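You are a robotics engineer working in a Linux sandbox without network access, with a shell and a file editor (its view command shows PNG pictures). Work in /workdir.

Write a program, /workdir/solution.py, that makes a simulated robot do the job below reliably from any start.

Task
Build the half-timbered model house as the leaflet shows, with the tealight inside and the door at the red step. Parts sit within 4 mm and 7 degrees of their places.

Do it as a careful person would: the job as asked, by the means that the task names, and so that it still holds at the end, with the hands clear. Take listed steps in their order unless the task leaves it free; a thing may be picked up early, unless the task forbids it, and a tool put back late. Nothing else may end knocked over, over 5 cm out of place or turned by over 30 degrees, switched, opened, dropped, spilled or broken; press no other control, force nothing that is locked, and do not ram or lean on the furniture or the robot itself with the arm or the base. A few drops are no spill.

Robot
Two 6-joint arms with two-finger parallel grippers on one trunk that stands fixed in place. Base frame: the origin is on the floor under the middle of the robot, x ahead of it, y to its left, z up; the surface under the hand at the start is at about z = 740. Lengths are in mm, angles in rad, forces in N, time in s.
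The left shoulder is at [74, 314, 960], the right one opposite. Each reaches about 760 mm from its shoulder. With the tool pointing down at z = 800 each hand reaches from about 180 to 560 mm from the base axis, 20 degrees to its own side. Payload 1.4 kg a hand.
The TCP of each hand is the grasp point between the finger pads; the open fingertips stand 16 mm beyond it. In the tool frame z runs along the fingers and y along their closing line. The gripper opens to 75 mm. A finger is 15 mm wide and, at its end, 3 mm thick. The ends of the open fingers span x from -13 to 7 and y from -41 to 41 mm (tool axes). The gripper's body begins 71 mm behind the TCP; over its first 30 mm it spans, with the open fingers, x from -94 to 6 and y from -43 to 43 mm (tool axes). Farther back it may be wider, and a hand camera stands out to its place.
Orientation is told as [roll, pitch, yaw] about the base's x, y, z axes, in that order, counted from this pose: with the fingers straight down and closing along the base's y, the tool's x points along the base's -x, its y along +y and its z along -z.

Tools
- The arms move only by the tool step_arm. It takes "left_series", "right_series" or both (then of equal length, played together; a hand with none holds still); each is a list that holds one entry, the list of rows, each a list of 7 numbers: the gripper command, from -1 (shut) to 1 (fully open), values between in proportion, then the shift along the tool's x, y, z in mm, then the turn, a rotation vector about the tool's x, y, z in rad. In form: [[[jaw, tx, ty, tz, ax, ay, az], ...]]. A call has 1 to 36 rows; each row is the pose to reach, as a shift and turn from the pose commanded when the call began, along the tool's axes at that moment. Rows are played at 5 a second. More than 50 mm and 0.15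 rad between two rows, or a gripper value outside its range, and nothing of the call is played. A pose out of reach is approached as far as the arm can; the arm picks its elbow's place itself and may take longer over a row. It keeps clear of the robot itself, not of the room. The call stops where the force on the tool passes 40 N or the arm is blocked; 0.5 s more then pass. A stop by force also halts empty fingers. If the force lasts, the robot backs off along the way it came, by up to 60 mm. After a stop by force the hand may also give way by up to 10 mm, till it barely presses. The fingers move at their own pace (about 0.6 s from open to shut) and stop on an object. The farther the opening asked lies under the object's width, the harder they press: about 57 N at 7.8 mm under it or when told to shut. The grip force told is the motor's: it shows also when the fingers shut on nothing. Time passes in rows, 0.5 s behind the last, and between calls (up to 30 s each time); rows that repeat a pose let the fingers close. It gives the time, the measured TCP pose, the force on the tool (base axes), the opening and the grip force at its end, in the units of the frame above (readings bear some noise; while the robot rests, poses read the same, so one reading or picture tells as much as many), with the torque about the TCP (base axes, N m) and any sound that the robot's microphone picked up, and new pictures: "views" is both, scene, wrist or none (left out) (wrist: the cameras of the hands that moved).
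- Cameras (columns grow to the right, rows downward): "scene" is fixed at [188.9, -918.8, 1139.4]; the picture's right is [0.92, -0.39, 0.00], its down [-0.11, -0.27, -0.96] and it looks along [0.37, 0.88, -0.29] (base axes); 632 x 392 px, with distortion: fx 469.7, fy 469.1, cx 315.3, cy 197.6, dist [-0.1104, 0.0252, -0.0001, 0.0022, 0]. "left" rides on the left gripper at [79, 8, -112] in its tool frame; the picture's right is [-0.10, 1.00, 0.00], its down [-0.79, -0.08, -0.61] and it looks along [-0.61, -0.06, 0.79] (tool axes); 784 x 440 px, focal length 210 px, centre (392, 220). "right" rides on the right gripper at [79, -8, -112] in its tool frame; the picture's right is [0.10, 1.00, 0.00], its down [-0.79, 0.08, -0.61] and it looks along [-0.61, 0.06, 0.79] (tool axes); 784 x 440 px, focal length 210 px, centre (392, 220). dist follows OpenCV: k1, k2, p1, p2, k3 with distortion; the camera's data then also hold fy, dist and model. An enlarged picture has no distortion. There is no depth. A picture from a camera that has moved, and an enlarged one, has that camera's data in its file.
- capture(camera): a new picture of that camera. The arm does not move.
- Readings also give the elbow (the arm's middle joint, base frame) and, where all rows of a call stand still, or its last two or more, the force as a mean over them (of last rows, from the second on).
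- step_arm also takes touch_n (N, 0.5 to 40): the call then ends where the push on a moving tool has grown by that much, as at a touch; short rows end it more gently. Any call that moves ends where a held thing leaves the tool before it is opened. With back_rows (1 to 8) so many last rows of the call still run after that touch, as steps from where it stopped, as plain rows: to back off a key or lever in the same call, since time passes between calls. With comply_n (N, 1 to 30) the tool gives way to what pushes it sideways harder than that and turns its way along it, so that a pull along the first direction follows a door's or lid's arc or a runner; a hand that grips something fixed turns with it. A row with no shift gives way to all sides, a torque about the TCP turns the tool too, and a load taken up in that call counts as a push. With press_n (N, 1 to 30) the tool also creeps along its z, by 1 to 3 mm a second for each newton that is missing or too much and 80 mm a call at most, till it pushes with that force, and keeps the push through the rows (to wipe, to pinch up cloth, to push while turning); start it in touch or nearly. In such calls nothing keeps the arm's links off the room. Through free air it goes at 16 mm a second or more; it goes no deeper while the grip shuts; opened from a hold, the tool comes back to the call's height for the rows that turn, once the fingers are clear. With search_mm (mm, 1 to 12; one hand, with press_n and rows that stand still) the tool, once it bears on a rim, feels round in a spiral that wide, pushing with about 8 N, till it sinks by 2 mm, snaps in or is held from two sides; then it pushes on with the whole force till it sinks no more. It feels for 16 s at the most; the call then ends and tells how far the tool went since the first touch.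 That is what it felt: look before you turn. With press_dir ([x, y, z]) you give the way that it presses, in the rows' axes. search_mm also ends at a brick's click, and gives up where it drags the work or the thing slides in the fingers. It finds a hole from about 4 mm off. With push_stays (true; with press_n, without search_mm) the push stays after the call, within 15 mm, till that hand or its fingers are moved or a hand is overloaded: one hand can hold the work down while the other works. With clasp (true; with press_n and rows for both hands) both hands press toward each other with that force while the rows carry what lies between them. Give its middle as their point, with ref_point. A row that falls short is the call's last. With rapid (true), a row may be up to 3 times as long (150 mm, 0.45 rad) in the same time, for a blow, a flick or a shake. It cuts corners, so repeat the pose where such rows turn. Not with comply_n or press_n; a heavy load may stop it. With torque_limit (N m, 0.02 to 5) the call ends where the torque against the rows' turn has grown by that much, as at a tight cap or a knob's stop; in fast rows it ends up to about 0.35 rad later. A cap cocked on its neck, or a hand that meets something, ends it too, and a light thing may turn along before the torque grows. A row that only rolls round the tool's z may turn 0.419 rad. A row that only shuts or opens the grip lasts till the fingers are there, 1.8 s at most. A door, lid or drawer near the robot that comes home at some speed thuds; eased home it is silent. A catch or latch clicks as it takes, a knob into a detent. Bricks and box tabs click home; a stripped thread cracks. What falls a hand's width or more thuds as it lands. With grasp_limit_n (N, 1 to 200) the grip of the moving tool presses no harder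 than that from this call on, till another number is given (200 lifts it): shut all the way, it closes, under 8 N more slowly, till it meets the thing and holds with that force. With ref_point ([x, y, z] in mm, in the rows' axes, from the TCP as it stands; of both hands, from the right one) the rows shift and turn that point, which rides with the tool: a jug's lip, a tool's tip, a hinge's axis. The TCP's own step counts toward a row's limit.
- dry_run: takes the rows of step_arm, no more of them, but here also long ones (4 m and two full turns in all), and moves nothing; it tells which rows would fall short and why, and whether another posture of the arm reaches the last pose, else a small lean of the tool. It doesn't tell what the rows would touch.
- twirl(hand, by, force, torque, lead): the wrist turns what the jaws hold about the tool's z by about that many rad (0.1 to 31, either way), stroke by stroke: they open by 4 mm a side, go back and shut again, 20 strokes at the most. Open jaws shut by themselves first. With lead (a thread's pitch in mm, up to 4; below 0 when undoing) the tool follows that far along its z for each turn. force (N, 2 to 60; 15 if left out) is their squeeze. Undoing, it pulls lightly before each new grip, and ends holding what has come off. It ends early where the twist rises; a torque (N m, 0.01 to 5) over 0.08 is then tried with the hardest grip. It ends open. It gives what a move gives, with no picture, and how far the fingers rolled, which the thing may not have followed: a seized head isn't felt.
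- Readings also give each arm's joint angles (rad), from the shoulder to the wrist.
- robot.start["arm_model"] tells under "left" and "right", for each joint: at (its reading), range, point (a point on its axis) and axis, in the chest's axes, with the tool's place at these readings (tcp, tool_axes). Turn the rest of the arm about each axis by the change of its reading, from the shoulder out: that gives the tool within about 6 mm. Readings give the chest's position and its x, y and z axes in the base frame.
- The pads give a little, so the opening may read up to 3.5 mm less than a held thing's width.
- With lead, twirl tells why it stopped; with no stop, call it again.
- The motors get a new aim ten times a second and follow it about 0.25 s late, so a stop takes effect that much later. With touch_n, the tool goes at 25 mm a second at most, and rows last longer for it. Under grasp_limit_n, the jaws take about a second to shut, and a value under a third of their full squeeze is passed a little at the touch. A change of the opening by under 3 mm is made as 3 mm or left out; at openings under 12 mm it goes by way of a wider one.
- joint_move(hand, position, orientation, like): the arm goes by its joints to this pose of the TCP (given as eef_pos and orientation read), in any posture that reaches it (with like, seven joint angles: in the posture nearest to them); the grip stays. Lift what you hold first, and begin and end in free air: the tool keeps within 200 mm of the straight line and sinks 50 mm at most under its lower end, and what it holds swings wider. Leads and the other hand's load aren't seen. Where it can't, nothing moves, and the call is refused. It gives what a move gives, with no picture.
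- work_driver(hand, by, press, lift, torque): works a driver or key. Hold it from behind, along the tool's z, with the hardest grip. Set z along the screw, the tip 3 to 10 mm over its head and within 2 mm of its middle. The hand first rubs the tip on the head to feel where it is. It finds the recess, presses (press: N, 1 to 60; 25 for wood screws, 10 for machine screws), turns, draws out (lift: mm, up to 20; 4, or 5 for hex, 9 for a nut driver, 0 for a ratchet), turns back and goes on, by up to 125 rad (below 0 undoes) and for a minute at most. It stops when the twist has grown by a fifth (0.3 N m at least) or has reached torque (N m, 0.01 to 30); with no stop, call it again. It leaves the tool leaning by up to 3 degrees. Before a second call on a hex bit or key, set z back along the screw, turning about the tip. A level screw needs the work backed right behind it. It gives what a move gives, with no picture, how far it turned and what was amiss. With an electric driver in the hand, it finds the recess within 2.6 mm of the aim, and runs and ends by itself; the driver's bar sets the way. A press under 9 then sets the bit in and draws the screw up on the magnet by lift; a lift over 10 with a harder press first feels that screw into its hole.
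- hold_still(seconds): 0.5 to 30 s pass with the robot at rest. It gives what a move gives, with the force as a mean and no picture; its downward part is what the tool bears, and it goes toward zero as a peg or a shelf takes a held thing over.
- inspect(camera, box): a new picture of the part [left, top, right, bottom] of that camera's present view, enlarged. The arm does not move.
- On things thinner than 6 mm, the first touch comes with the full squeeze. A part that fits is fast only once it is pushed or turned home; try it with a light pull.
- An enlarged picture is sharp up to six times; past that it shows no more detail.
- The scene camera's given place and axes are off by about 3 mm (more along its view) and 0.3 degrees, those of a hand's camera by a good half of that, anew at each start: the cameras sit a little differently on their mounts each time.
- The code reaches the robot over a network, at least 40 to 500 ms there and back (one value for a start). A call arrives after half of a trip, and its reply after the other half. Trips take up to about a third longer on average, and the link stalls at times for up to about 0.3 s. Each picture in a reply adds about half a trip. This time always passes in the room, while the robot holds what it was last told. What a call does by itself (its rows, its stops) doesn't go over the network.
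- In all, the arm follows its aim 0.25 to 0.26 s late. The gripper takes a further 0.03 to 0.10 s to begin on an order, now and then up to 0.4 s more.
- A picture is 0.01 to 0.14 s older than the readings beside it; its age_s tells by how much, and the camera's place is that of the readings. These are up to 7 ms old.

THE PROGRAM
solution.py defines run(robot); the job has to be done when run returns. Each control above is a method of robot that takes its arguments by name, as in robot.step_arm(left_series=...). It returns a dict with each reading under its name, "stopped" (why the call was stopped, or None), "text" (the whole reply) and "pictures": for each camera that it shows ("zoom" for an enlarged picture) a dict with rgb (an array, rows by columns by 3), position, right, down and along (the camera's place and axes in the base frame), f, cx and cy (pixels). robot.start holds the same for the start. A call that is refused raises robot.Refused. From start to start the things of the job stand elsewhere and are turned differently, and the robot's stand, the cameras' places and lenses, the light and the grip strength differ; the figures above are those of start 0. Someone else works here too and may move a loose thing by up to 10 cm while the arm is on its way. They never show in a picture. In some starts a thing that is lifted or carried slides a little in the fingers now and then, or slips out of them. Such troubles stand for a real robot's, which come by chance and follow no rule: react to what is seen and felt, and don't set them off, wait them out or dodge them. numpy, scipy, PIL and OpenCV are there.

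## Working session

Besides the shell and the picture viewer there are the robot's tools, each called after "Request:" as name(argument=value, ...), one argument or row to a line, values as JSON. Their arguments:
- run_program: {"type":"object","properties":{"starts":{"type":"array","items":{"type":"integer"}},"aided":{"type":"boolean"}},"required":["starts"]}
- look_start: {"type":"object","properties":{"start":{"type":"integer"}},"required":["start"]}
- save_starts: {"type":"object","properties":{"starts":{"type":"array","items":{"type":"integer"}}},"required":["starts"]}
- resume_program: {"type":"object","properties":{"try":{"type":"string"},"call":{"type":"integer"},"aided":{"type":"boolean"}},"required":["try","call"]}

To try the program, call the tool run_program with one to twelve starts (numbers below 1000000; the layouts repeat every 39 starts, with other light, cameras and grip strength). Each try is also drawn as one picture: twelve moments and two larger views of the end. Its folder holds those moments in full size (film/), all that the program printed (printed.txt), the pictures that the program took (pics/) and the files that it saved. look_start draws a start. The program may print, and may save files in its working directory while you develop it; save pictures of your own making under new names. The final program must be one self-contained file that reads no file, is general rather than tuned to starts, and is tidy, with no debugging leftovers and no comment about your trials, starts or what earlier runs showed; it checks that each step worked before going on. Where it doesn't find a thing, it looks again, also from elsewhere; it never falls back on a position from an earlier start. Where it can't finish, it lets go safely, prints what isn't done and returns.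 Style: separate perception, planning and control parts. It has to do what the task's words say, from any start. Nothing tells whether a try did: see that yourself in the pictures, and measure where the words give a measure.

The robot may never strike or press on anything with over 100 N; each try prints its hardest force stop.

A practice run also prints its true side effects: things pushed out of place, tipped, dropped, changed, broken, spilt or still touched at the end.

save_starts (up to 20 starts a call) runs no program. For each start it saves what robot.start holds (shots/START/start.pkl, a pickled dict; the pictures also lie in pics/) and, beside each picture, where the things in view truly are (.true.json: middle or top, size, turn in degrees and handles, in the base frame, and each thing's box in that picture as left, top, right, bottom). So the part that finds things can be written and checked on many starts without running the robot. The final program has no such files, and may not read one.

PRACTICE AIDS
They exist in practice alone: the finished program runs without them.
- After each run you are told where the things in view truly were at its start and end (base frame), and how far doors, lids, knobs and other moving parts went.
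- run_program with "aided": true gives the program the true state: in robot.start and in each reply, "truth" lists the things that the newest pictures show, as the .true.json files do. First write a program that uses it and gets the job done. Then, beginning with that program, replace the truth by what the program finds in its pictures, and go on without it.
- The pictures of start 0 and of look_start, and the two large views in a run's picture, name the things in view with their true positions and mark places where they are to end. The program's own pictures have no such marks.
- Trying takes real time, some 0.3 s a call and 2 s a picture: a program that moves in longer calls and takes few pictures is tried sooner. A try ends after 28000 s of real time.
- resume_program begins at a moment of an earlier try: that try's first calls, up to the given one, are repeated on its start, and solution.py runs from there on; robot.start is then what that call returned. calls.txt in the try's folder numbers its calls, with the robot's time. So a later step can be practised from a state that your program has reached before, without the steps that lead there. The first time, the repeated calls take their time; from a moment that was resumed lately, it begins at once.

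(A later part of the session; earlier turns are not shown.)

```bash
cd /workdir; cat src/60_control.py src/65_crew.py src/68_lookout.py
```

```text
# ======================================================================
# Control: moving the soft arms along planned ways
# ======================================================================

ROW_SHIFT, ROW_TURN, MOST_ROWS = 44.0, 0.13, 36
STIFFNESS = np.array([76.0, 80.0, 70.0, 10.5, 10.0, 10.0]) * 1000  # N mm for one rad
FRICTION = np.array([4.5, 15.0, 9.0, 5.0, 9.0, 8.0]) / 1000  # how far a joint lags its command
SHAKE = np.array([6.0, 16.0, -13.0, 8.0, 10.0, 8.0]) / 1000  # just frees every joint
DYING_SHAKE = np.array([2.2, -2.0, 1.8, -1.6, 1.4, -1.2, 1.0, 0.0])[:, None] * SHAKE
STRAIGHT_ELBOW = 0.34
HARDEST_PUSH = 14.0


class Trouble(Exception):
    """A step didn't go as planned."""


class Missing(Trouble):
    def __init__(self, thing):
        super().__init__(f"the {thing.kind.name} isn't where it was")
        self.thing = thing


def read_pose(reply, name):
    return pose(reply[name + "_eef_pos"], Rotation.from_euler("xyz", reply[name + "_orientation"]).as_matrix() @ FINGERS_DOWN)


def paced(path, side, pace):
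    """Picks rows from a dense path of joint angles, easing in and out; at pace 1 they are the longest allowed."""
    tools = forward(path, side)
    shifts = np.linalg.norm(np.diff(tools[:, :3, 3], axis=0), axis=1)
    turns = np.linalg.norm(np.diff(tools[:, :3, :3], axis=0), axis=(1, 2)) * ROOT_HALF
    effort = np.r_[0, np.cumsum(np.maximum(shifts / ROW_SHIFT, turns / ROW_TURN) + 1e-9)]
    for count in itertools.count(1):
        steps = np.minimum(pace, 0.35 * np.minimum(np.arange(1, count + 1), np.arange(count, 0, -1)))
        if steps.sum() >= effort[-1]:
            marks = np.cumsum(steps) / steps.sum() * effort[-1]
            return np.stack([np.interp(marks, effort, column) for column in path.T], 1)


def against_friction(start, rows):
    """Leads each joint by its lag, in the direction in which it is about to move."""
    before, after = np.vstack([start, start, rows])[:len(rows)], np.vstack([rows, rows[-1], rows[-1]])[2:]
    return rows + FRICTION * np.clip((after - before) / (0.3 * FRICTION), -1, 1)


def push_lead(joints, side, force, point=(0, 0, 0)):
    """How far the commands have to lead the joints for a point on the tool to push with a force."""
    lever = forward(joints, side)[:3, :3] @ point
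    return tool_jacobian(joints, side).T @ np.r_[force, np.cross(lever, force)] / STIFFNESS


class Arm:
    """Commands one arm. Rows are joint angles as the motors read them; poses are true ones."""

    def __init__(self, robot, world, hand):
        self.robot, self.world, self.hand = robot, world, hand
        self.command, self.command_known = None, False
        self.jaw, self.support = FULL_OPENING, 0.4 * UP  # the force that makes up for the arm's sag
        self.take_in(robot.start)

    def take_in(self, reply):
        name = self.hand.name
        self.posture = reply[name + "_joint angles"]
        self.world.take_readings(self.hand, joints_for(read_pose(reply, name), self.hand.side), reply[name + "_width"])

    def take_command(self):
        """Makes the present pose the commanded one, from which all rows count."""
        self.command = forward(self.hand.read_joints, self.hand.side)
        angles = Rotation.from_matrix(self.command[:3, :3] @ FINGERS_DOWN).as_euler("xyz")
        with contextlib.suppress(self.robot.Refused):
            self.take_in(self.robot.joint_move(hand=self.hand.name, position=self.command[:3, 3].tolist(),
                                               orientation=angles.tolist(), like=self.posture))
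            self.command_known = True

    def send(self, tools, jaws, **options):
        """Has the tool go through poses as they are read, in as few calls as the limits allow."""
        while tools:
            series, last = [], self.command
            while tools and len(series) < MOST_ROWS and gap(self.command, last)[1] < 2.4:
                share = 1 / max(1.0, *np.divide(gap(last, tools[0]), (49.0, 0.147)))
                self.jaw = jaws[0] if share < 1 else jaws.pop(0)
                last = blend(last, tools[0], share) if share < 1 else tools.pop(0)
                series.append([float(2 * self.jaw / FULL_OPENING - 1), *pose_twist(inverse(self.command) @ last).tolist()])
            try:
                reply = self.robot.step_arm(**{self.hand.name + "_series": [series]}, **options)
            except self.robot.Refused as refusal:
                raise Trouble(f"a move of the {self.hand.name} arm was refused: {refusal}") from None
            self.command = last
            self.take_in(reply)
            if reply["stopped"] or "out of reach" in reply["text"]:
                self.command, self.command_known = read_pose(reply, self.hand.name), False
                raise Trouble(f"the {self.hand.name} arm stopped: {reply['stopped'] or 'out of reach'}")

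    def play(self, rows, jaws=None):
        if not self.command_known:
            self.take_command()
        side, force = self.hand.side, self.support + UP * sum(thing.kind.weight for thing in self.world.riders(self.hand))
        rows = np.array([row + push_lead(row, side, force) for row in rows])
        rows[:, 2] = np.maximum(rows[:, 2], STRAIGHT_ELBOW)
        self.send(list(forward(rows, side)), [self.jaw] * len(rows) if jaws is None else jaws)

    def rows_for(self, tools):
        rows = self.hand.reading_for(joints_for(tools, self.hand.side))
        if joint_room(rows).min() < -0.05:
            raise Trouble(f"the {self.hand.name} arm can't reach that far")
        return rows

    def travel(self, corners, opening=None):
        """Follows a path of true joint angles through free air."""
        path = np.vstack([np.linspace(a, b, 40) for a, b in zip(corners, corners[1:])])
        rows = paced(self.hand.reading_for(path), self.hand.side, 1.0)
        rows = np.vstack([against_friction(self.hand.read_joints, rows), rows[-1]])
        half = len(rows) // 2
        self.play(rows, [self.jaw] * half + [self.jaw if opening is None else opening] * (len(rows) - half))

    def straight_rows(self, tools, pace):
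        rows, at = [], self.hand.pose
        for tool in tools:
            path = self.rows_for(np.array([blend(at, tool, share) for share in np.linspace(0, 1, 12)]))
            rows.append(against_friction(path[0], paced(path, self.hand.side, pace)))
            at = tool
        return np.vstack(rows), path[-1]

    def glide(self, *tools, pace=0.35):
        """Moves the tool along straight lines."""
        rows, end = self.straight_rows(tools, pace)
        self.play(np.vstack([rows, rows[-1], end]))

    def settle(self, tool, point=(0, 0, 0), within=1.0, pace=0.35, tries=3):
        """Brings a point on the tool to rest at its place, shaking the joints free of their friction."""
        rows, end = self.straight_rows([tool], pace)
        for attempt in range(tries):
            lead_in = rows if attempt == 0 and gap(self.hand.pose, tool)[0] > 6 else np.zeros((0, 6))
            self.play(np.vstack([lead_in, end + DYING_SHAKE]))
            miss = apply(tool, point) - apply(self.hand.pose, point)
            self.support = np.clip(self.support + 0.05 * miss.clip(-3, 3), -2, 2)
            if np.linalg.norm(miss) < within:
                break

    def press(self, tools, forces, point=(0, 0, 0)):
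        """Goes through poses and pushes, one for each row, with shaking joints."""
        rows = self.rows_for(np.array(tools)) + [push_lead(self.hand.joints, self.hand.side, force, point) for force in forces]
        self.play(np.vstack([rows + 1.3 * SHAKE * (-1.0) ** np.arange(len(rows))[:, None], rows[-1]]))

    def push(self, tools, tip, force, down):
        """Pushes a load along a path with a point of the tool, and fits the force to how far that lags."""
        self.press([blend(self.hand.pose, tools[0], share) for share in (0.3, 0.6, 0.9, 1, 1)],
                   np.outer([0, 0.2, 0.5, 0.8, 1], -down * UP), tip)
        applied = 0.0
        for before, tool in zip(tools, tools[1:]):
            way = unit((tool - before)[:3, 3] * (1, 1, 0))
            shares = np.linspace(0, 1, 4 + int(abs(force - applied) / 2))[1:]
            self.press([blend(before, tool, share) for share in shares],
                       np.outer(applied + shares * (force - applied), way) - down * UP, tip)
            lag = (apply(tool, tip) - apply(self.hand.pose, tip)) @ way
            applied, force = force, np.clip(force + 0.08 * np.clip(lag, -15, 15), 0, HARDEST_PUSH)

    def relax(self):
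        self.play([self.hand.read_joints] * 2)

    def set_jaw(self, opening, **options):
        """Opens or shuts the fingers while the arm stays as it is."""
        self.send([self.command] * 2, [opening] * 2, **options)
# ======================================================================
# Control: both arms, and their ways through free air
# ======================================================================


class Crew:
    def __init__(self, robot):
        self.world = world = World()
        self.arms = {hand: Arm(robot, world, hand) for hand in map(world.add_hand, ("left", "right"))}
        self.cameras = {hand: Camera(robot, world, hand) for hand in world.hands}
        self.planner, self.rng = Planner(world), np.random.default_rng(1)

    def other(self, hand):
        return self.world.hands[1 - self.world.hands.index(hand)]

    def held(self, hand):
        return next(iter(self.world.riders(hand)), None)

    def cover(self, hand, opening=None):
        """Points that stand for the hand and what it holds."""
        movers = hand_bodies(hand.opening) + ([] if opening is None else hand_bodies(opening)[:2])
        return cover_of(movers + [(thing.kind.hull, thing.place) for thing in self.world.riders(hand)])

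    def go_to(self, hand, joints, opening=None):
        room = self.planner.room(hand, other_joints=[self.other(hand).joints])
        corners, dip = room.route(hand.joints, joints, self.cover(hand, opening), self.rng)
        if dip > TRAVEL_GAP / 2:
            raise Trouble(f"the {hand.name} arm has no clear way")
        self.arms[hand].travel(corners, opening)

    def step_aside(self, hand):
        """Sends a hand to where it waits and watches."""
        if np.abs(hand.joints - self.planner.waiting[hand]).max() > 0.1:
            self.go_to(hand, self.planner.waiting[hand], None if self.held(hand) else FULL_OPENING)

    def post_watcher(self, hand, thing, setting):
        """Has the other hand look at a held part's goal from the side that this hand's camera can't see."""
        watcher, goal = self.other(hand), setting.goal
        tool = goal.pose @ inverse(thing.place)
        postures = [hand.joints] + [joints_for(each, hand.side) for each in (tool, shifted(tool, setting.retreat.corners[-1]))]
        room = self.planner.room(watcher, other_joints=postures)
        joints = watching_joints(room, apply(goal.pose, (0, 0, goal.depth)), tool[:3, 1], self.rng)
        if joints is not None:
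            with contextlib.suppress(Trouble):
                self.go_to(watcher, joints)

    def choose_waiting(self, house):
        for hand in self.world.hands:
            joints = waiting_joints(self.planner.room(hand), house, np.random.default_rng(0))
            self.planner.waiting[hand] = self.planner.waiting[hand] if joints is None else joints

    @contextlib.contextmanager
    def way_out(self, hand, *tools):
        """On trouble in close quarters, the hand backs out through these poses."""
        try:
            yield
        except Trouble:
            with contextlib.suppress(Trouble):
                self.arms[hand].glide(*tools)
            raise
# ======================================================================
# Perception at work: finding the kit, and checking each step
# ======================================================================

SURVEY_POSES = [(-3 * DEG, 270, 1015), (25 * DEG, 370, 1105)]  # lean, reach and height of the tools
LOOK_SPOTS = [(x, y, TABLE_Z) for x in (620, 350) for y in (-400, -50, 100, 450)]
LOOSE_KINDS = (PLINTH, PANEL_RACK, POST_RACK, FRAME, ROOF, ROOF, GABLE, GABLE, RIDGE, CHIMNEY, TEALIGHT)
UNSEEN = pose((0, 0, -5000))
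IN_RACK = spread(0.4, 0.4, 0.2, 1 * DEG, 1 * DEG, 2 * DEG)
SEATED = spread(0.6, 0.6, 0.2, 0.5 * DEG, 0.5 * DEG, 1.5 * DEG)
ASTRAY = spread([3] * 3, [5 * DEG] * 3)
SEARCH_RADIUS = 160.0


def sliding(thing, shift, turn, rise=0.0):
    """The doubt that comes of sliding over the table, in the thing's axes."""
    axes = adjoint(pose(rotation=thing.pose[:3, :3].T))
    return axes @ spread(shift, shift, rise, rise / 170, rise / 170, turn) @ axes.T


def between_pads(thing, shift, turn, across=0.0, tilt=0.0):
    """The doubt that comes of sliding between the fingers, in the thing's axes."""
    axes = adjoint(inverse(thing.place) @ pose((0, 0, PAD)))
    return axes @ spread(shift, across, shift, tilt, turn, tilt) @ axes.T


def corners_of(thing):
    return apply(thing.pose, thing.kind.hull.corners)


def base_of(thing):
    """The thing that stands on the table, with this one on it."""
    return thing if thing.support is None else base_of(thing.support)


def offset_between(kind, place, other):
    """How far the middle of a thing lies from where it would at another pose, and how far it is turned."""
    middle = pose(kind.shape.middle)
    distance, angle = min((gap(place @ middle, other @ turn @ middle) for turn in kind.turns), key=lambda each: each[1])
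    if kind.shape.round_about_z:
        angle = np.arccos(min(1.0, place[:3, 2] @ other[:3, 2]))
    return distance, angle


class Lookout:
    def __init__(self, crew):
        self.crew, self.world, self.cameras, self.sight = crew, crew.world, crew.cameras, Sight(crew.world)
        for kind in LOOSE_KINDS:
            thing = self.world.add_thing(kind, None, UNSEEN, ON_TABLE)
            for racked, place in RACKED.get(kind, ()):
                self.world.add_thing(racked, thing, place, IN_RACK)

    def survey(self):
        """Finds the kit on the table; looks from more places for what doesn't show at first."""
        planner, views = self.crew.planner, []
        for lean, reach, height in SURVEY_POSES:
            for hand, arm in self.crew.arms.items():
                tool = pose(arm_base(hand.side) * [1, 1, 0] + (reach, 0, height), rot_y(-lean) @ FINGERS_DOWN)
                with contextlib.suppress(Trouble):
                    arm.travel([hand.joints, joints_for(tool, hand.side)])
                views.append(self.cameras[hand].wide_view())
                planner.waiting[hand] = hand.joints
        missing = [thing for thing in self.world.things if thing.support is None and not self.sight.find(views, thing)]
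        planner.ground = Ground(self.sight, views)
        for spot in LOOK_SPOTS:
            if missing and (view := self.view_from_elsewhere(np.array(spot))):
                views.append(view)
                missing = [thing for thing in missing if not self.sight.find([view], thing)]
                planner.ground = Ground(self.sight, views)

    def view_from_elsewhere(self, spot, distance=380.0, radius=SEARCH_RADIUS):
        """A view of the table round a spot, from a new place each time; None if no hand gets there."""
        for hand in sorted(self.world.hands, key=lambda hand: hand.side * spot[1] + self.crew.rng.normal(0, 80)):
            last = unit(hand.camera.pose[:3, 3] - spot)
            joints = viewpoint(self.crew.planner.room(hand), self.crew.cover(hand), spot, distance, 55 * DEG, self.crew.rng,
                               lambda q, cameras: 12 * np.maximum(unit(cameras - spot) @ last - 0.8, 0))
            with contextlib.suppress(Trouble):
                if joints is not None:
                    self.crew.step_aside(self.crew.other(hand))
                    self.crew.go_to(hand, joints)
                    return self.view_round(hand, spot, radius)
        return None

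    def view_round(self, hand, spot, radius=SEARCH_RADIUS):
        return self.cameras[hand].view_of(np.c_[circle(radius, *spot[:2], 8), np.full(8, TABLE_Z + 30)], 0)

    def looks(self, spot):
        """Views round a spot, if there is one, and then of the whole table; each with the distance to search within."""
        if spot is not None:
            yield [self.view_round(hand, spot) for hand in self.world.hands], SEARCH_RADIUS
        for each, radius in [(spot, SEARCH_RADIUS)] * 3 * (spot is not None) + [(np.array(each), np.inf) for each in LOOK_SPOTS]:
            if view := self.view_from_elsewhere(each):
                yield [view], radius

    def search(self, thing):
        """Looks for a thing in the seats that it may have dropped into, near where it was, and then everywhere."""
        spot = np.r_[apply(thing.pose, thing.kind.shape.middle)[:2], TABLE_Z] if thing.known else None
        boards = [each for each in self.world.things if each.kind in BOARD_TOPS and each.known and thing.kind.holds]
        floors = Room(None, np.full(MAP_SIZE, TABLE_Z), self.crew.planner.standing([thing] + self.world.riders(thing))).heights
        thing.seat = None
        if thing.kind.holds:
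            self.world.reset(thing, None, UNSEEN, ON_TABLE)
        for views, radius in self.looks(spot):
            for goal in thing.haunts:
                if self.shows_at(views, thing, goal, SURE_FIT):
                    return self.accept(thing, goal)
                self.world.reset(thing, None, UNSEEN, ON_TABLE)

            def allowed(points):
                near = spot is None or np.linalg.norm(points[:, :2] - spot[:2], axis=1) < radius
                return near & in_work_area(points) & (np.abs(look_up(floors, points) - points[:, 2]) < 5)

            if self.sight.find(views, thing, allowed, boards) and self.look_closer(thing):
                return
            if thing.kind.holds:
                self.world.reset(thing, None, UNSEEN, ON_TABLE)
        self.world.reset(thing, None, UNSEEN, ON_TABLE)

    def look_closer(self, thing):
        """Measures a part that seems to have fallen from near by, from two sides; tells whether it is there."""
        if stands_on_table(thing.kind, thing.pose) and thing.kind.stand < 10:
            return True
        views = [self.view_from_elsewhere(apply(thing.pose, thing.kind.shape.middle), 240, 80) for _ in range(2)]
        views = [view for view in views if view and self.sight.follow(view, thing, spread([4] * 3, [6 * DEG] * 3), SURE_FIT)]
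        if views and thing.kind.stand > 10:
            self.sight.pick_turn(views, thing, np.arange(4 // len(thing.kind.turns)) * np.pi / 2)
        return bool(views)

    def locate(self, hand, thing, leeway=(10, 7 * DEG)):
        """Measures a thing that a hand works on; tells whether it is there, or None if it is hidden."""
        base = base_of(thing)
        view = self.cameras[hand].view_of(np.vstack([corners_of(thing), corners_of(base)]), 10 + leeway[0])
        there = self.sight.follow(view, base, sliding(base, *leeway))
        if there and base is not thing:
            self.sight.follow(view, thing, least=POOR_FIT)
        return there

    def sight_work(self, hand, thing, goal, close):
        """Measures a held part against the place where it goes, with both cameras."""
        support, corners = goal.support, thing.kind.hull.corners
        foot = corners[corners[:, 2] < 20]
        points = np.vstack([apply(thing.pose, foot if close else corners), apply(goal.pose @ pose((0, 0, goal.depth)), foot)])
        view = self.cameras[hand].view_of(points if close or support is None else np.vstack([points, corners_of(support)]),
                                          35 if close else 10)
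        if support is not None and self.sight.follow(view, support, sliding(support, 8, 5 * DEG)) is False and not close:
            raise Missing(support)
        found = self.sight_part(view, thing, goal, between_pads(thing, 4, 8 * DEG))
        if not found:
            found = self.sight.follow(view, thing, between_pads(thing, 9, 22 * DEG))
        if goal.final:
            view = self.cameras[self.crew.other(hand)].view_of(np.vstack([points, corners_of(support)]), 10)
            found = self.sight.follow(view, support) and self.sight_part(view, thing, goal) or found
        if found is False and support is not None:
            raise Trouble(f"the {thing.kind.name} doesn't show in the hand")

    def sight_part(self, view, thing, goal, leeway=None):
        for carrier in self.world.carriers(thing.kind) if goal.final else ():
            self.sight.follow(view, carrier)
        return self.sight.follow(view, thing, leeway)

    def shows_at(self, views, thing, goal, least=GOOD_FIT):
        """Takes a part to stand at a goal, and tells whether the views show it there or close by."""
        support = goal.support
        self.world.reset(thing, support, inverse(support.pose) @ self.world.seat_pose(thing.kind, goal), SEATED)
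        return any([self.sight.follow(view, support, sliding(support, 8, 5 * DEG)) is not False
                    and self.sight.follow(view, thing, ASTRAY, least, 0.1) for view in views])

    @staticmethod
    def accept(thing, goal):
        distance, angle = offset_between(thing.kind, thing.pose, goal.pose)
        if distance > 3.5 or angle > 6 * DEG:
            raise Trouble(f"the {thing.kind.name} stands {distance:.1f} mm and {angle / DEG:.0f} degrees off")
        thing.seat = goal if goal.final else None

    def confirm(self, hand, thing, goal):
        """Looks whether a part that was let go stands at its goal."""
        points = np.vstack([corners_of(thing), corners_of(goal.support)])
        views = [self.cameras[each].view_of(points) for each in [hand, self.crew.other(hand)][:1 + goal.final]]
        if not self.shows_at(views, thing, goal):
            raise Missing(thing)
        self.accept(thing, goal)
```

```bash
cd /workdir; cat src/70_skills.py src/80_job.py
```

```text
# ======================================================================
# Control: shoving a thing, taking a part, and setting it into its place
# ======================================================================

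GENTLE_GRIP, FULL_GRIP = 15, 200
DABS = 15
DAB_DEPTH = 3.8
MOST_TRIM = np.array([2.5, 2.5, 0.03])


class Insertion:
    """Lowers a held part into its seat, dabbing until it finds the way in."""

    def __init__(self, crew, hand, thing, goal):
        self.world, self.arm, self.thing, self.goal = crew.world, crew.arms[hand], thing, goal
        self.way_in = np.r_[ENTRY_SHIFTS.get(thing.kind, (0, 0)), 0.0] if goal.final else np.zeros(3)
        self.aside, self.trim = self.way_in, np.zeros(3)  # in x, y and yaw: where it aims, and what the arm needs on top
        self.lag = 2.3  # so far the part stays over its command on the way down
        self.misses, self.rng = 0, crew.rng

    @property
    def offset(self):
        return inverse(self.world.seat_pose(self.thing.kind, self.goal)) @ self.thing.pose

    @property
    def height(self):
        return self.offset[2, 3]

    @property
    def foot(self):
        return apply(self.thing.place, (0, 0, self.thing.kind.hull.low[2]))

    def tool_at(self, height):
        x, y, yaw = self.aside + self.trim
        return self.world.seat_pose(self.thing.kind, self.goal) @ flat_pose(x, y, height, yaw) @ inverse(self.thing.place)

    def hover(self, height, **options):
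        self.arm.settle(self.tool_at(height), self.foot, **options)

    def lower(self, heights, force=0.0):
        forces = np.outer(np.linspace(0, force, len(heights)), -self.goal.pose[:3, 2])
        self.arm.press([self.tool_at(height - self.lag) for height in heights], forces, self.foot)
        self.world.loosen(self.thing, between_pads(self.thing, 0.3, 0.4 * DEG))
        for touched in self.world.carriers(self.thing.kind):
            self.world.loosen(touched, spread(0.15, 0.15, 0, 0.15 * DEG, 0.15 * DEG, 0.1 * DEG))
        self.world.loosen(self.goal.support, sliding(self.goal.support, 0.2, 0.1 * DEG))

    def is_past(self, rim):
        return self.height < rim - 1.3

    def aim_anew(self, rim):
        """Learns from a dab that met the rim, and aims a little elsewhere."""
        self.misses += 1
        miss = np.r_[self.offset[:2, 3], yaw_of(self.offset)] - self.aside
        self.trim = np.clip(self.trim - 0.4 * np.clip(miss, -MOST_TRIM, MOST_TRIM), -MOST_TRIM, MOST_TRIM)
        self.aside = self.way_in + self.rng.uniform(-1, 1, 3) * (1, 1, 0.008) * min(0.3 * (self.misses - 1), 2.2)
        self.lag = min(self.lag + 0.7 * max(self.height - rim - 0.8, 0), 5.5)

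    def dab(self, rim):
        """Comes down lightly on a rim; tells whether the part went past it."""
        top, bottom = np.clip(self.height, rim, rim + 2) + 3 + self.lag, max(rim - DAB_DEPTH, -1.0)
        self.lower(np.r_[top, top, top, np.linspace(top, bottom, 9)[1:], bottom, bottom])
        return self.is_past(rim)

    def sink(self):
        """Follows the guides down; tells whether the part is near enough home to be let go."""
        stride, force = 5.0, 0.0
        while self.height > 1.5 and force < 4:
            before = self.height
            self.lower(np.linspace(before, max(before - stride, -1.0), 7)[1:], force)
            if self.height < before - min(0.3 * stride, 0.5 * before):
                stride = 16.0
            elif self.height > self.goal.depth - 3:
                return False
            else:
                stride, force = 5.0, force + 1.5
        if self.height > min(0.35 * self.goal.depth + 0.6, 7):
            return False
        self.aside = self.aside - 1.2 * self.way_in
        self.lower(np.linspace(self.height, -1.0, 6), 0.7)
        return True


class Builder:
    def __init__(self, crew, lookout):
        self.crew, self.lookout, self.world, self.arms = crew, lookout, crew.world, crew.arms
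        self.gripped = 0.0  # the opening at which the fingers last met a part

    def check_place(self, hand, thing, must_show):
        before = thing.pose
        there = self.lookout.locate(hand, thing)
        if there is False or must_show and not there:
            raise Missing(base_of(thing))
        distance, angle = offset_between(thing.kind, thing.pose, before)
        if distance > 14 or angle > 10 * DEG:
            raise Trouble(f"the {base_of(thing).kind.name} stands elsewhere now")

    def reach_for(self, hand, thing, station, approach):
        """Brings the tool to a pose that is given in a thing's frame."""
        arm, way = self.arms[hand], approach.corners[-1]
        self.crew.step_aside(self.crew.other(hand))
        self.crew.go_to(hand, joints_for(shifted(thing.pose @ station, way), hand.side), approach.opening)
        self.check_place(hand, thing, True)
        above = shifted(thing.pose @ station, way)
        with self.crew.way_out(hand, above):
            arm.glide(above, shifted(thing.pose @ station, unit(way) * 6))
            self.check_place(hand, thing, False)
            arm.settle(thing.pose @ station, within=2.0, tries=2)

    def shove(self, shove):
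        """Pushes a thing over the table with the shut fingers, and looks where it has got to."""
        hand, thing, arm = shove.hand, shove.thing, self.arms[shove.hand]
        self.reach_for(hand, thing, shifted(shove.tools[0], 5 * UP), shove.approach)
        first = thing.pose
        tools = first @ shove.tools
        with contextlib.suppress(Trouble):
            arm.push(tools, shove.tip, 0.6 * thing.kind.weight, min(0.6 * thing.kind.weight, 1.5))
        arm.relax()
        start, end, tip = (apply(tool, shove.tip) for tool in (tools[0], tools[-1], hand.pose))
        share = np.clip((tip - start) @ (end - start) / ((end - start) @ (end - start)), 0, 1.3)
        self.world.reset(thing, None, first @ blend(np.eye(4), shove.path[-1], share), sliding(thing, 4, 4 * DEG, 0.3))
        apart = shifted(hand.pose, 3 * UP + SHOVE_GAP * unit((tools[-2] - tools[-1])[:3, 3]))
        arm.glide(apart, shifted(apart, shove.retreat.corners[-1]))
        if not self.lookout.locate(hand, thing, (12, 14 * DEG)):
            self.lookout.search(thing)
        if gap(thing.pose, first)[0] < 0.2 * gap(shove.path[-1], np.eye(4))[0]:
            thing.futile.add((hand, shove.contact))

    def take(self, thing, taking):
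        """Grips a part and lifts it into free air."""
        hand, arm = taking.hand, self.arms[taking.hand]
        thing.haunts, thing.fumbles = [Goal(thing.support, thing.place, guided_depth(thing))] * (thing.support is not None), 0
        self.reach_for(hand, thing, taking.station, taking.approach)
        arm.set_jaw(0, grasp_limit_n=GENTLE_GRIP if thing.kind is TEALIGHT else FULL_GRIP)
        if not max(taking.width - 5.5, 1.0) < hand.opening < taking.width + 3:
            arm.set_jaw(taking.approach.opening)
            arm.glide(shifted(hand.pose, taking.approach.corners[-1]))
            self.world.loosen(base_of(thing), sliding(base_of(thing), 4, 4 * DEG))
            raise Missing(thing)
        if thing.support is not None:
            self.world.loosen(thing.support, sliding(thing.support, 1.0, 0.5 * DEG))
        self.world.hand_over(thing, hand)
        self.centre_in_hand(thing, taking)
        self.gripped = hand.opening
        lift = [shifted(hand.pose, corner) for corner in taking.lift.corners]
        with self.crew.way_out(hand, lift[-1]):
            arm.glide(*lift)
        self.check_grip(hand)

    def centre_in_hand(self, thing, taking):
        """The closing fingers have centred the part and set it square between them."""
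        slack = gap(taking.grip, taking.station)[1] > 1e-3
        if slack:
            thing.place = inverse(taking.grip) @ taking.station @ thing.place
        self.world.loosen(thing, between_pads(thing, 2.5 if slack else 0.7, (4 if slack else 1) * DEG, 5, 5 * DEG))
        information = np.linalg.inv(between_pads(thing, 300, 3, 0.3, 0.5 * DEG))
        self.world.absorb(thing, taking.hand, inverse(taking.grip), information)

    def has_grip(self, hand):
        return max(self.gripped - 5.0, 1.0) < hand.opening < self.gripped + 5.0

    def check_grip(self, hand):
        if not self.has_grip(hand):
            raise Trouble(f"the {self.crew.held(hand).kind.name} has left the fingers")

    def set_down(self, thing, setting):
        """Carries a held part to its goal and lets it go there."""
        hand, goal, arm = setting.hand, setting.goal, self.arms[setting.hand]
        thing.haunts, thing.fumbles = [goal] * (goal.support is not None) + thing.haunts[-1:], thing.fumbles + 1
        self.crew.step_aside(self.crew.other(hand))
        self.crew.go_to(hand, joints_for(shifted(goal.pose @ inverse(thing.place), setting.entry.corners[-1]), hand.side))
        self.check_grip(hand)
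        if goal.final:
            self.crew.post_watcher(hand, thing, setting)
        self.lookout.sight_work(hand, thing, goal, False)
        if np.any(np.greater(gap(inverse(thing.place), setting.grip), (9, 7 * DEG))):
            raise Trouble(f"the {thing.kind.name} has shifted in the fingers")
        with self.crew.way_out(hand, *(shifted(goal.pose @ inverse(thing.place), corner) for corner in setting.entry.corners)):
            if goal.support is None:
                self.lay_down(hand, goal.pose @ inverse(thing.place))
            else:
                self.insert(hand, thing, goal, setting.entry)
        arm.relax()
        arm.set_jaw(setting.retreat.opening)
        self.world.hand_over(thing, goal.support)
        arm.glide(shifted(hand.pose, setting.retreat.corners[-1]))
        if goal.support is None:
            level = rot_z(yaw_of(thing.pose @ inverse(goal.pose))) @ goal.pose[:3, :3]
            self.world.reset(thing, None, pose((*thing.pose[:2, 3], goal.pose[2, 3]), level), sliding(thing, 2, 2 * DEG, 0.3))
        else:
            self.lookout.confirm(hand, thing, goal)

    def lay_down(self, hand, tool):
        self.arms[hand].settle(shifted(tool, 2 * ENTRY_GAP * UP), tries=1)
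        self.arms[hand].press(shifted(tool, np.outer(np.linspace(2, -3.3, 7), UP)), np.outer(np.linspace(0, 0.5, 7), -UP))

    def insert(self, hand, thing, goal, entry):
        insertion, rims = Insertion(self.crew, hand, thing, goal), [goal.depth]
        if goal.depth > 50 and np.hypot(*np.subtract(*entry.corners)[:2]) < 1:
            rims = [*PEG_TOPS, goal.depth]
        elif goal.depth > 50:
            self.arms[hand].settle(shifted(insertion.tool_at(0), entry.corners[-1]), insertion.foot, 1.5)
        insertion.hover(rims[0] + 2 * ENTRY_GAP, tries=1)
        missed = None
        for _ in range(DABS + len(rims)):
            self.lookout.sight_work(hand, thing, goal, True)
            self.check_grip(hand)
            if missed is not None:
                insertion.aim_anew(missed)
            rim = next((each for each in rims if not insertion.is_past(each)), goal.depth)
            missed = None if insertion.dab(rim) else rim
            if missed is None and rim == goal.depth:
                if insertion.sink():
                    return
                missed = rim
                if insertion.height < rim - 6:
                    self.arms[hand].glide(insertion.tool_at(rim + ENTRY_GAP))
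        raise Trouble(f"the {thing.kind.name} doesn't go into its place")
# ======================================================================
# The job: the leaflet's steps in their order, and what to do when one goes wrong
# ======================================================================

MOST_SITE_STEPS = 16
MOST_STEPS, MOST_SETBACKS = 30, 10  # for one part


class Job:
    def __init__(self, robot):
        self.crew = Crew(robot)
        self.world, self.planner = self.crew.world, self.crew.planner
        self.lookout = Lookout(self.crew)
        self.builder = Builder(self.crew, self.lookout)
        self.plinth, self.setbacks = self.world.things[0], 0
        self.goals = [(kind, Goal(self.plinth, place, kind.depth, True)) for step in LEAFLET for kind, place in step]

    def open_goals(self):
        filled = [(thing.kind, thing.seat.place) for thing in self.world.things if thing.built]
        return [(kind, goal) for kind, goal in self.goals
                if not any(other is kind and gap(place, goal.place)[0] < 1 for other, place in filled)]

    def attempt(self, step, *arguments):
        """Does a step; after trouble, finds out where things are."""
        lost = None
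        try:
            return step(*arguments)
        except Trouble as trouble:
            print(f"Setback: {trouble}.")
            self.setbacks += 1
            if isinstance(trouble, Missing):
                lost = trouble.thing
        for hand in self.world.hands:
            if self.crew.held(hand) and not self.builder.has_grip(hand):
                lost = self.crew.held(hand)
        return lost and self.attempt(self.lookout.search, lost)

    def carry_out(self, move):
        if isinstance(move, Shove):
            self.builder.shove(move)
        else:
            self.builder.take(move.thing, move.taking)
            self.builder.set_down(move.thing, move.setting)

    def put_away(self, goals=()):
        """Sets down a part that is still in a hand: at one of the goals, or else on a rest. Tells whether there was one."""
        for hand in self.world.hands:
            if thing := self.crew.held(hand):
                standing = self.planner.standing()
                choices = [[each for kind, goal in goals if kind is thing.kind for each in goal.variants(kind)],
                           self.planner.rests_for(thing, standing), self.planner.table_rests(thing.kind, standing)]
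                settings = (self.planner.setting_for(hand, thing, each) for each in choices[np.clip(thing.fumbles - 2, 0, 2):])
                if not (setting := next(filter(None, settings), None)):
                    raise Trouble(f"there is no way to set the {thing.kind.name} down")
                self.builder.set_down(thing, setting)
                return True
        return False

    def bring_plinth_nearer(self):
        """Does the next move toward a site where the arms reach the whole house; tells whether it is there."""
        if not self.plinth.known:
            raise Missing(self.plinth)
        if self.put_away():
            return False
        move, site = plan_site(self.planner, self.plinth)
        self.crew.choose_waiting(site)
        if move:
            self.carry_out(move)
        return move is None

    def advance(self, kind, goals):
        """Does the next move toward having a part of this kind built in."""
        if self.put_away([(kind, goal) for goal in goals]):
            return
        things = [thing for thing in self.world.things if thing.kind is kind and not thing.built]
        for thing in [self.plinth] + things:
            if not thing.known:
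                raise Missing(base_of(thing))
        if not (move := plan_move(self.planner, things, goals)):
            raise Trouble(f"there is no way to build the {kind.name} in")
        self.carry_out(move)

    def build(self):
        for _ in range(MOST_SITE_STEPS):
            if self.attempt(self.bring_plinth_nearer):
                break
        steps, least = 0, np.inf
        while left := self.open_goals():
            if len(left) < least:
                steps, self.setbacks, least = 0, 0, len(left)
            if steps >= MOST_STEPS or self.setbacks >= MOST_SETBACKS:
                break
            kind, steps = left[0][0], steps + 1
            self.attempt(self.advance, kind, [goal for each, goal in left if each is kind])

    def finish(self):
        for _ in range(4):
            self.attempt(self.put_away)
        for hand in self.world.hands:
            self.attempt(self.crew.step_aside, hand)
        left = self.open_goals()
        print("Not built in: " + ", ".join(kind.name for kind, _ in left) + "." if left else "The house is built.")


def run(robot):
    cv2.setNumThreads(1)
    job = Job(robot)
    job.lookout.survey()
    job.build()
    job.finish()
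```

```bash
cd /workdir; cat src/40_world.py src/45_sight.py src/47_ground.py
```

```text
# ======================================================================
# Perception: one Kalman filter over the arms' errors and the poses of all things
# ======================================================================

OFFSET_ERROR = np.array([1.5, 3.5, 4.0, 3.0, 2.0, 1.5]) * DEG  # of each joint's reading
FLEX_ERROR = np.array([0.0, 2.0, 2.0, 2.0, 2.0, 0.0]) * DEG  # under the hand's weight
PLAY_ERROR = np.array([0.2, 0.12, 0.12, 0.12, 0.25, 0.25]) * DEG
FIT_FLOOR = spread([0.12] * 3, [0.12 * DEG] * 3)  # what no picture tells better
RANGE_FLOOR = 0.005  # likewise for a distance from the camera, as a share of it
ON_TABLE = spread(150, 150, 0.3, 0.1 * DEG, 0.1 * DEG, 1.0)
FALLEN = spread(150, 150, 2.5, 5 * DEG, 5 * DEG, 1.0)


def stands_on_table(kind, place):
    return place[2, 2] > 0.999 and abs(place[2, 3] - TABLE_Z - kind.stand) < 2


def lying_doubt(kind, place):
    """The doubt about a thing that lies somewhere, in its own axes."""
    axes = adjoint(pose(kind.shape.middle, place[:3, :3].T))
    return axes @ (ON_TABLE if stands_on_table(kind, place) else FALLEN) @ axes.T


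class Node:
    """A frame with an uncertain pose on its support: the room (None), a hand or a thing."""

    def __init__(self, support, place, slot):
        self.support, self.place, self.slot = support, place, slot

    @property
    def pose(self):
        return self.place if self.support is None else self.support.pose @ self.place

    def jacobian(self, size):
        """How the filter's states move the frame, as twists in the base frame."""
        out = np.zeros((6, size)) if self.support is None else self.support.jacobian(size)
        out[:, self.slot] += adjoint(self.pose)
        return out

    def correct(self, change):
        self.place = self.place @ twist_pose(change[self.slot])


class Thing(Node):
    def __init__(self, kind, support, place, slot):
        super().__init__(support, place, slot)
        self.kind, self.seat = kind, None  # its goal, once it is built in
        self.futile = set()  # the shoves that hardly moved it
        self.haunts = []  # the seats that it was last taken from and bound for
        self.fumbles = 0  # the tries to set it down since it was taken

    @property
    def built(self):
        return self.seat is not None

    @property
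    def known(self):
        return self.pose[2, 3] > 0


class Hand:
    """An arm's readings, and its offsets, flex and play, which lead from them to the truth."""

    def __init__(self, name, slot):
        self.name, self.side, self.slot = name, 1 if name == "right" else -1, slot
        self.errors = np.zeros(18)
        self.support = self.camera = self.tint = None
        self.read_joints, self.opening = np.zeros(6), FULL_OPENING

    def loads(self, q):
        """The lever that the hand's weight has on each joint, in 300 mm."""
        points, axes, tool = chain(q, self.side)
        arms = apply(tool, (-44, 0, -110))[..., None, :] - points
        return (arms[..., 0] * axes[..., 1] - arms[..., 1] * axes[..., 0]) / 300

    def effects(self, q):
        """The joint errors that each state causes in this posture."""
        return np.hstack([np.eye(6), np.diag(self.loads(q)), np.eye(6)])

    def error_at(self, q):
        return self.errors[:6] + self.loads(q) * self.errors[6:12] + self.errors[12:]

    def reading_for(self, q):
        """What the joints read when they truly stand at these angles."""
        return q - self.error_at(q - self.error_at(q))

    def update(self):
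        self.joints = self.read_joints + self.error_at(self.read_joints)
        self.pose = forward(self.joints, self.side)

    def jacobian(self, size):
        points, axes, _ = chain(self.joints, self.side)
        out = np.zeros((6, size))
        out[:, self.slot] = np.vstack([np.cross(points, axes).T, axes.T]) @ self.effects(self.read_joints)
        return out

    def correct(self, change):
        self.errors = self.errors + change[self.slot]
        self.update()


class World:
    def __init__(self):
        self.covariance = np.zeros((0, 0))
        self.nodes, self.things, self.hands = [], [], []

    def new_slot(self, covariance):
        size = len(self.covariance)
        self.covariance = np.pad(self.covariance, (0, len(covariance)))
        self.covariance[size:, size:] = covariance
        return slice(size, size + len(covariance))

    def add_hand(self, name):
        hand = Hand(name, None)
        covariance = spread(OFFSET_ERROR, FLEX_ERROR, PLAY_ERROR)
        # The tool is turned by degrees, but displaced by some millimetres only.
        for q in (np.array([0.3, 0.4, 1.4, 1.3, 1.57, 0.0]), np.array([0.0, 0.9, 1.1, 0.7, 1.57, 0.0])):
            shift = tool_jacobian(q, hand.side)[:3] @ hand.effects(q)
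            spreading = covariance @ shift.T
            covariance -= spreading @ np.linalg.solve(shift @ spreading + 7.0 ** 2 * np.eye(3), spreading.T)
        hand.slot = self.new_slot(covariance)
        self.nodes.append(hand)
        self.hands.append(hand)
        return hand

    def add_camera(self, support, place, covariance):
        self.nodes.append(Node(support, place, self.new_slot(covariance)))
        return self.nodes[-1]

    def add_thing(self, kind, support, place, covariance):
        self.things.append(Thing(kind, support, place, self.new_slot(covariance)))
        self.nodes.append(self.things[-1])
        return self.things[-1]

    def take_readings(self, hand, joints, opening):
        """After a move, the play in the joints is in part a new one."""
        travel = np.abs(joints - hand.read_joints)
        if travel.max() > 1e-4:
            kept = np.exp(-travel / 0.5 - 0.15 * np.minimum(travel / 0.004, 1))
            play = np.arange(hand.slot.stop - 6, hand.slot.stop)
            self.covariance[play] *= kept[:, None]
            self.covariance[:, play] *= kept
            self.covariance[play, play] += (1 - kept ** 2) * PLAY_ERROR ** 2
            hand.errors[-6:] *= kept
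        hand.read_joints, hand.opening = joints, opening
        hand.update()

    def relative_jacobian(self, node, other):
        """How the states move a frame against another, as twists in the frame itself."""
        size = len(self.covariance)
        return adjoint(inverse(node.pose)) @ (node.jacobian(size) - (0 if other is None else other.jacobian(size)))

    def doubt(self, node, other):
        jacobian = self.relative_jacobian(node, other)
        return jacobian @ self.covariance @ jacobian.T

    def loosen(self, node, covariance):
        self.covariance[node.slot, node.slot] += covariance

    def reset(self, node, support, place, covariance):
        """Forgets what was known of a pose."""
        node.support, node.place = support, place
        self.covariance[node.slot] = self.covariance[:, node.slot] = 0
        self.loosen(node, covariance)

    def hand_over(self, node, support):
        """Lets a thing ride on another support from now on, where it is."""
        change = np.eye(len(self.covariance))
        change[node.slot] = self.relative_jacobian(node, support)
        node.place = node.pose if support is None else inverse(support.pose) @ node.pose
        node.support = support
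        self.covariance = change @ self.covariance @ change.T

    def absorb(self, node, other, place, information, pull=None):
        """Takes in a measurement of a frame's pose in another frame."""
        pull = np.zeros(6) if pull is None else pull
        applied = np.zeros(len(self.covariance))
        for _ in range(4):
            jacobian = self.relative_jacobian(node, other)
            believed = node.pose if other is None else inverse(other.pose) @ node.pose
            miss = pose_twist(inverse(believed) @ place) + jacobian @ applied
            spreading = self.covariance @ jacobian.T
            gain = spreading @ np.linalg.inv(np.eye(6) + information @ jacobian @ spreading)
            change = gain @ (information @ miss + pull) - applied
            for each in self.nodes:
                each.correct(change)
            applied += change
            if np.abs(jacobian @ change * [1, 1, 1, 100, 100, 100]).max() < 1.5:
                break
        self.covariance -= gain @ information @ spreading.T
        self.covariance = (self.covariance + self.covariance.T) / 2

    def absorb_fit(self, thing, camera, fit):
        """Takes in a fit, no surer than the floor allows about the middle of what was seen."""
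        middle = fit.edges.rows[:, :3].mean(0)
        lever, ray = adjoint(pose(middle)), np.r_[RANGE_FLOOR * (middle - inverse(fit.place)[:3, 3]), 0, 0, 0]
        soften = np.linalg.inv(np.eye(6) + fit.information @ lever @ (FIT_FLOOR + np.outer(ray, ray)) @ lever.T)
        self.absorb(thing, camera, fit.place, soften @ fit.information, soften @ fit.pull)

    def riders(self, support):
        return [thing for thing in self.things if thing.support is support]

    def carriers(self, kind):
        """The built parts on which a kind of part comes to rest."""
        return [thing for thing in self.things if thing.built and kind in CARRIERS and thing.kind is CARRIERS[kind][0]]

    def seat_pose(self, kind, goal):
        """Where a part's goal lies, given how the parts that carry it really stand."""
        carriers = self.carriers(kind) if goal.final else []
        if not carriers:
            return goal.pose
        meant, found = (np.vstack([apply(place, CARRIERS[kind][1]) for place in places])[:, :2] @ (1, 1j)
                        for places in zip(*((each.seat.place, each.place) for each in carriers)))
        turn = np.angle(np.vdot(meant - meant.mean(), found - found.mean()))
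        shift = found.mean() - np.exp(1j * turn) * meant.mean()
        return goal.support.pose @ flat_pose(shift.real, shift.imag, 0, turn) @ goal.place

    def group(self, thing):
        """A thing together with all that stands on it."""
        return Group([(thing.kind.shape, np.eye(4))] + [(rider.kind.shape, rider.place) for rider in self.riders(thing)])
# ======================================================================
# Perception: keeping the world up to date from the hands' cameras
# ======================================================================

WORK_AREA = np.array([[110.0, -700.0], [950.0, 800.0]])
POOR_FIT, GOOD_FIT, SURE_FIT = 0.4, 0.5, 0.62
GOOD_MATCH = 0.3


def in_work_area(points):
    return ((points[:, :2] > WORK_AREA[0]) & (points[:, :2] < WORK_AREA[1])).all(-1)


class View:
    """A picture from a hand's camera, with the readings that belong to it."""

    def __init__(self, picture, hand):
        self.picture, self.hand = picture, hand
        self.readings = hand.read_joints, hand.opening
        if hand.tint is None:
            hand.tint = table_tint(self.picture)

    def colours(self):
        return ColourView(self.picture, self.hand.tint)


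class Sight:
    def __init__(self, world):
        self.world = world

    @contextlib.contextmanager
    def through(self, view):
        """Puts the hand where it was for this view, and gives its camera."""
        now = view.hand.read_joints, view.hand.opening
        self.world.take_readings(view.hand, *view.readings)
        yield view.hand.camera
        self.world.take_readings(view.hand, *now)

    def bodies(self, camera, without=()):
        """The robot and the known things, posed in a camera's frame."""
        back = inverse(camera.pose)
        out = [(thing.kind.shape, back @ thing.pose) for thing in self.world.things if thing not in without]
        for hand in self.world.hands:
            out += [(shape, back @ hand.pose @ place) for shape, place in hand_bodies(hand.opening, FINGER_SHADES)
                    if shape is not CAMERA_MOUNT or camera is not hand.camera]
            out += [(LINK_BALL, back @ pose(centre)) for centre in link_balls(chain(hand.joints, hand.side)[0])[:-2]]
        return out + [(STAND, back)]

    def fit(self, view, thing, covariance=None):
        """Fits a thing, with all that stands on it, to a view."""
        camera = view.hand.camera
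        if covariance is None:
            covariance = 1.5 * self.world.doubt(thing, camera) + spread([0.4] * 3, [0.3 * DEG] * 3)
        others = self.bodies(camera, [thing] + self.world.riders(thing)) + [(TABLE_TOP, inverse(camera.pose))]
        return fit_edges(view.picture, self.world.group(thing), inverse(camera.pose) @ thing.pose, covariance, others)

    def follow(self, view, thing, leeway=None, least=GOOD_FIT, margin=0.07):
        """Measures a thing near where it is believed to be, or within some leeway.

        Tells whether it is there; None if too little of it shows.
        """
        with self.through(view) as camera:
            fit = self.fit(view, thing)
            fewest = 90 if least >= SURE_FIT else 30
            if fit.count < fewest:
                return None
            if leeway is not None:
                wide = self.fit(view, thing, self.world.doubt(thing, camera) + leeway + spread([0.4] * 3, [0.3 * DEG] * 3))
                if wide.count >= fewest and wide.quality > max(fit.quality + margin, least):
                    self.world.loosen(thing, leeway)
                    fit = wide
            if fit.quality < least:
                return False
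            self.world.absorb_fit(thing, camera, fit)
        return True

    def candidates(self, view, thing, templates, allowed, boards):
        with self.through(view) as camera:
            known = self.bodies(camera, [thing] + self.world.riders(thing) + boards)
            floors = [(board.kind.shape, inverse(camera.pose) @ board.pose) for board in boards]
            view.colours.aim(camera.pose, silhouette(view.picture, known, 2), silhouette(view.picture, floors, 2))
            return [(score, place, view) for template in templates
                    for score, place in view.colours.search(template, allowed)]

    def try_candidate(self, view, thing, place):
        """Fits a thing near a pose that its colours suggest; also gives the match of its colours there."""
        with self.through(view) as camera:
            self.world.reset(thing, None, place, lying_doubt(thing.kind, place))
            covariance = self.world.doubt(thing, camera)
            middle = thing.kind.shape.middle
            ray = unit(middle - apply(inverse(place), camera.pose[:3, 3]))
            across = (np.eye(3) - np.outer(ray, ray)) @ np.c_[np.eye(3), -skew(middle)]
            told = np.vstack([across / 4.0, np.r_[0, 0, 0, place[2, :3]] * thing.kind.shape.radius / 5.0])
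            return self.fit(view, thing, np.linalg.inv(np.linalg.inv(covariance) + told.T @ told))

    def find(self, views, thing, allowed=in_work_area, boards=()):
        """Searches the views for a thing on the table, and tells whether it was found.

        With boards, it may also have fallen over, or onto one of them.
        """
        kind, before = thing.kind, (thing.support, thing.place)
        floors = {TABLE_Z} | {TABLE_Z + BOARD_TOPS[board.kind] for board in boards}
        templates = [Template(self.world.group(thing), kind.lying(turn, floor), 2 * np.pi / (len(kind.turns) if turn[2, 2] > 0.99 else 1))
                     for turn in [np.eye(3), *(kind.falls if boards else ())] for floor in sorted(floors)]
        found = [each for view in views for each in self.candidates(view, thing, templates, allowed, list(boards))]
        found.sort(key=lambda each: -each[0])
        best = (0.0,)
        for score, place, view in found[:5 + len(templates)]:
            if score < GOOD_MATCH or score + 0.7 < best[0]:
                break
            for turn in (0, np.pi)[:1 + (kind in LOPSIDED)]:
                turned = place @ pose(rotation=rot_z(turn))
                fit = self.try_candidate(view, thing, turned)
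                if fit.quality > GOOD_FIT and score + fit.quality > best[0]:
                    best = score + fit.quality, turned, view, fit
        if len(best) == 1:
            self.world.reset(thing, *before, ON_TABLE)
            return False
        _, place, view, fit = best
        with self.through(view) as camera:
            self.world.reset(thing, None, place, lying_doubt(kind, place))
            self.world.absorb_fit(thing, camera, fit)
        for other in views:
            if other is not view:
                self.follow(other, thing, least=GOOD_FIT + 0.1)
        return True

    def pick_turn(self, views, thing, turns):
        """Turns a thing about its own z to where it explains the most edges."""
        place, merits = thing.place, np.zeros(len(turns))
        for (number, turn), view in itertools.product(enumerate(turns), views):
            thing.place = place @ pose(rotation=rot_z(turn))
            with self.through(view):
                edges = self.fit(view, thing, spread([0.8] * 3, [1 * DEG] * 3)).edges
            merits[number] += 0 if edges is None else edges.pitch * (edges.found - 0.3).sum() / view.picture.f
        self.world.reset(thing, thing.support, place @ pose(rotation=rot_z(turns[merits.argmax()])), spread([1.5] * 3, [2 * DEG] * 3))


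class Camera:
    """Takes enlarged pictures with a hand's camera."""

    def __init__(self, robot, world, hand):
        self.robot, self.world, self.hand = robot, world, hand
        self.full = Picture(robot.start["pictures"][hand.name])
        self.mount = inverse(forward(hand.read_joints, hand.side)) @ self.full.told
        hand.camera = world.add_camera(hand, self.mount, spread([2] * 3, [0.2 * DEG] * 3))

    def view(self, box):
        picture = Picture(self.robot.inspect(camera=self.hand.name, box=[int(edge) for edge in box])["pictures"]["zoom"])
        self.world.take_readings(self.hand, joints_for(picture.told @ inverse(self.mount), self.hand.side), self.hand.opening)
        return View(picture, self.hand)

    def wide_view(self):
        width, height = self.full.size
        return self.view(np.array([0.194, 0, 0.806, 0.614]) * (width, height, width, height))

    def view_of(self, points, margin=12.0):
        """A view that just holds some points, with a margin in mm."""
        local = apply(inverse(self.hand.camera.pose), points)
        local[:, 2] = np.maximum(local[:, 2], 30)
        pixels, rims = self.full.project(local), self.full.f * margin / local[:, 2:]
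        low, high = np.maximum((pixels - rims).min(0), 0), np.minimum((pixels + rims).max(0), self.full.size)
        half = self.full.size / 2 * np.clip(((high - low) / self.full.size).max(), 1 / 6, 1)
        middle = np.clip((low + high) / 2, half, self.full.size - half)
        return self.view(np.r_[middle - half, middle + half])
# ======================================================================
# Perception: where the table is, and what stands on it apart from the kit
# ======================================================================

CELL = 5.0
MAP_LOW = np.array([-300.0, -1000.0])
MAP_SIZE = np.array([280, 400])
MAP_POINTS = MAP_LOW + CELL * (np.stack(np.indices(MAP_SIZE), -1) + 0.5)
FAR_SIDE = 680.0  # beyond this, what isn't seen to be clear counts as taken


def cells_of(points):
    return np.clip(((points[..., :2] - MAP_LOW) / CELL).astype(int), 0, MAP_SIZE - 1)


def look_up(field, points):
    cells = cells_of(points)
    return field[cells[..., 0], cells[..., 1]]


def disc(radius):
    return cv2.getStructuringElement(cv2.MORPH_ELLIPSE, (2 * round(radius / CELL) + 1,) * 2)


def distance_within(mask):
    """How far each cell of a mask lies from the nearest one outside it."""
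    return CELL * cv2.distanceTransform(np.uint8(mask), cv2.DIST_L2, 5)


class Ground:
    """The table's outline, and the heights that foreign things on it may have."""

    def __init__(self, sight, views):
        self.outlooks = [self.outlook(sight, view) for view in views]
        clear = self.seen_through(MAP_POINTS, TABLE_Z)
        _, patches, stats, _ = cv2.connectedComponentsWithStats(cv2.erode(np.uint8(clear), disc(15)))
        table = np.argwhere(np.isin(patches, 1 + np.flatnonzero(stats[1:, 4] > 0.2 * stats[1:, 4].max())))
        outline = cv2.fillConvexPoly(np.zeros(MAP_SIZE, np.uint8), cv2.convexHull(np.int32(table[:, ::-1])), 1)
        self.inland = distance_within(outline)

        foreign = ~clear & ((outline > 0) | (MAP_POINTS[..., 0] > FAR_SIDE))
        foreign = cv2.morphologyEx(np.uint8(foreign), cv2.MORPH_OPEN, disc(10)) > 0
        heights = np.minimum(30 + 2.5 * distance_within(foreign), 350)[foreign]
        for level in np.arange(15, 350, 15):
            heights[self.seen_through(MAP_POINTS[foreign], TABLE_Z + level) & (heights > level)] = level
        self.heights = np.full(MAP_SIZE, TABLE_Z, np.float32)
        self.heights[foreign] += heights

    @staticmethod
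    def outlook(sight, view):
        """The pixels that show bare table or a known thing."""
        with sight.through(view) as camera:
            hands = sight.bodies(camera, sight.world.things)
            known = silhouette(view.picture, sight.bodies(camera), 6)
            either = cv2.morphologyEx(np.uint8(view.colours.bare | known), cv2.MORPH_OPEN, np.ones((7, 7), np.uint8))
            return view.picture, inverse(camera.pose), (either > 0) & ~silhouette(view.picture, hands, 8)

    def seen_through(self, positions, height):
        free = np.zeros(positions.shape[:-1], bool)
        for picture, back, open_pixels in self.outlooks:
            pixels = picture.project(apply(back, np.insert(positions, 2, height, -1)))
            inside = picture.shows(pixels, 0)
            columns, rows = np.rint(pixels[inside]).astype(int).T
            free[inside] |= open_pixels[rows, columns]
        return free
```

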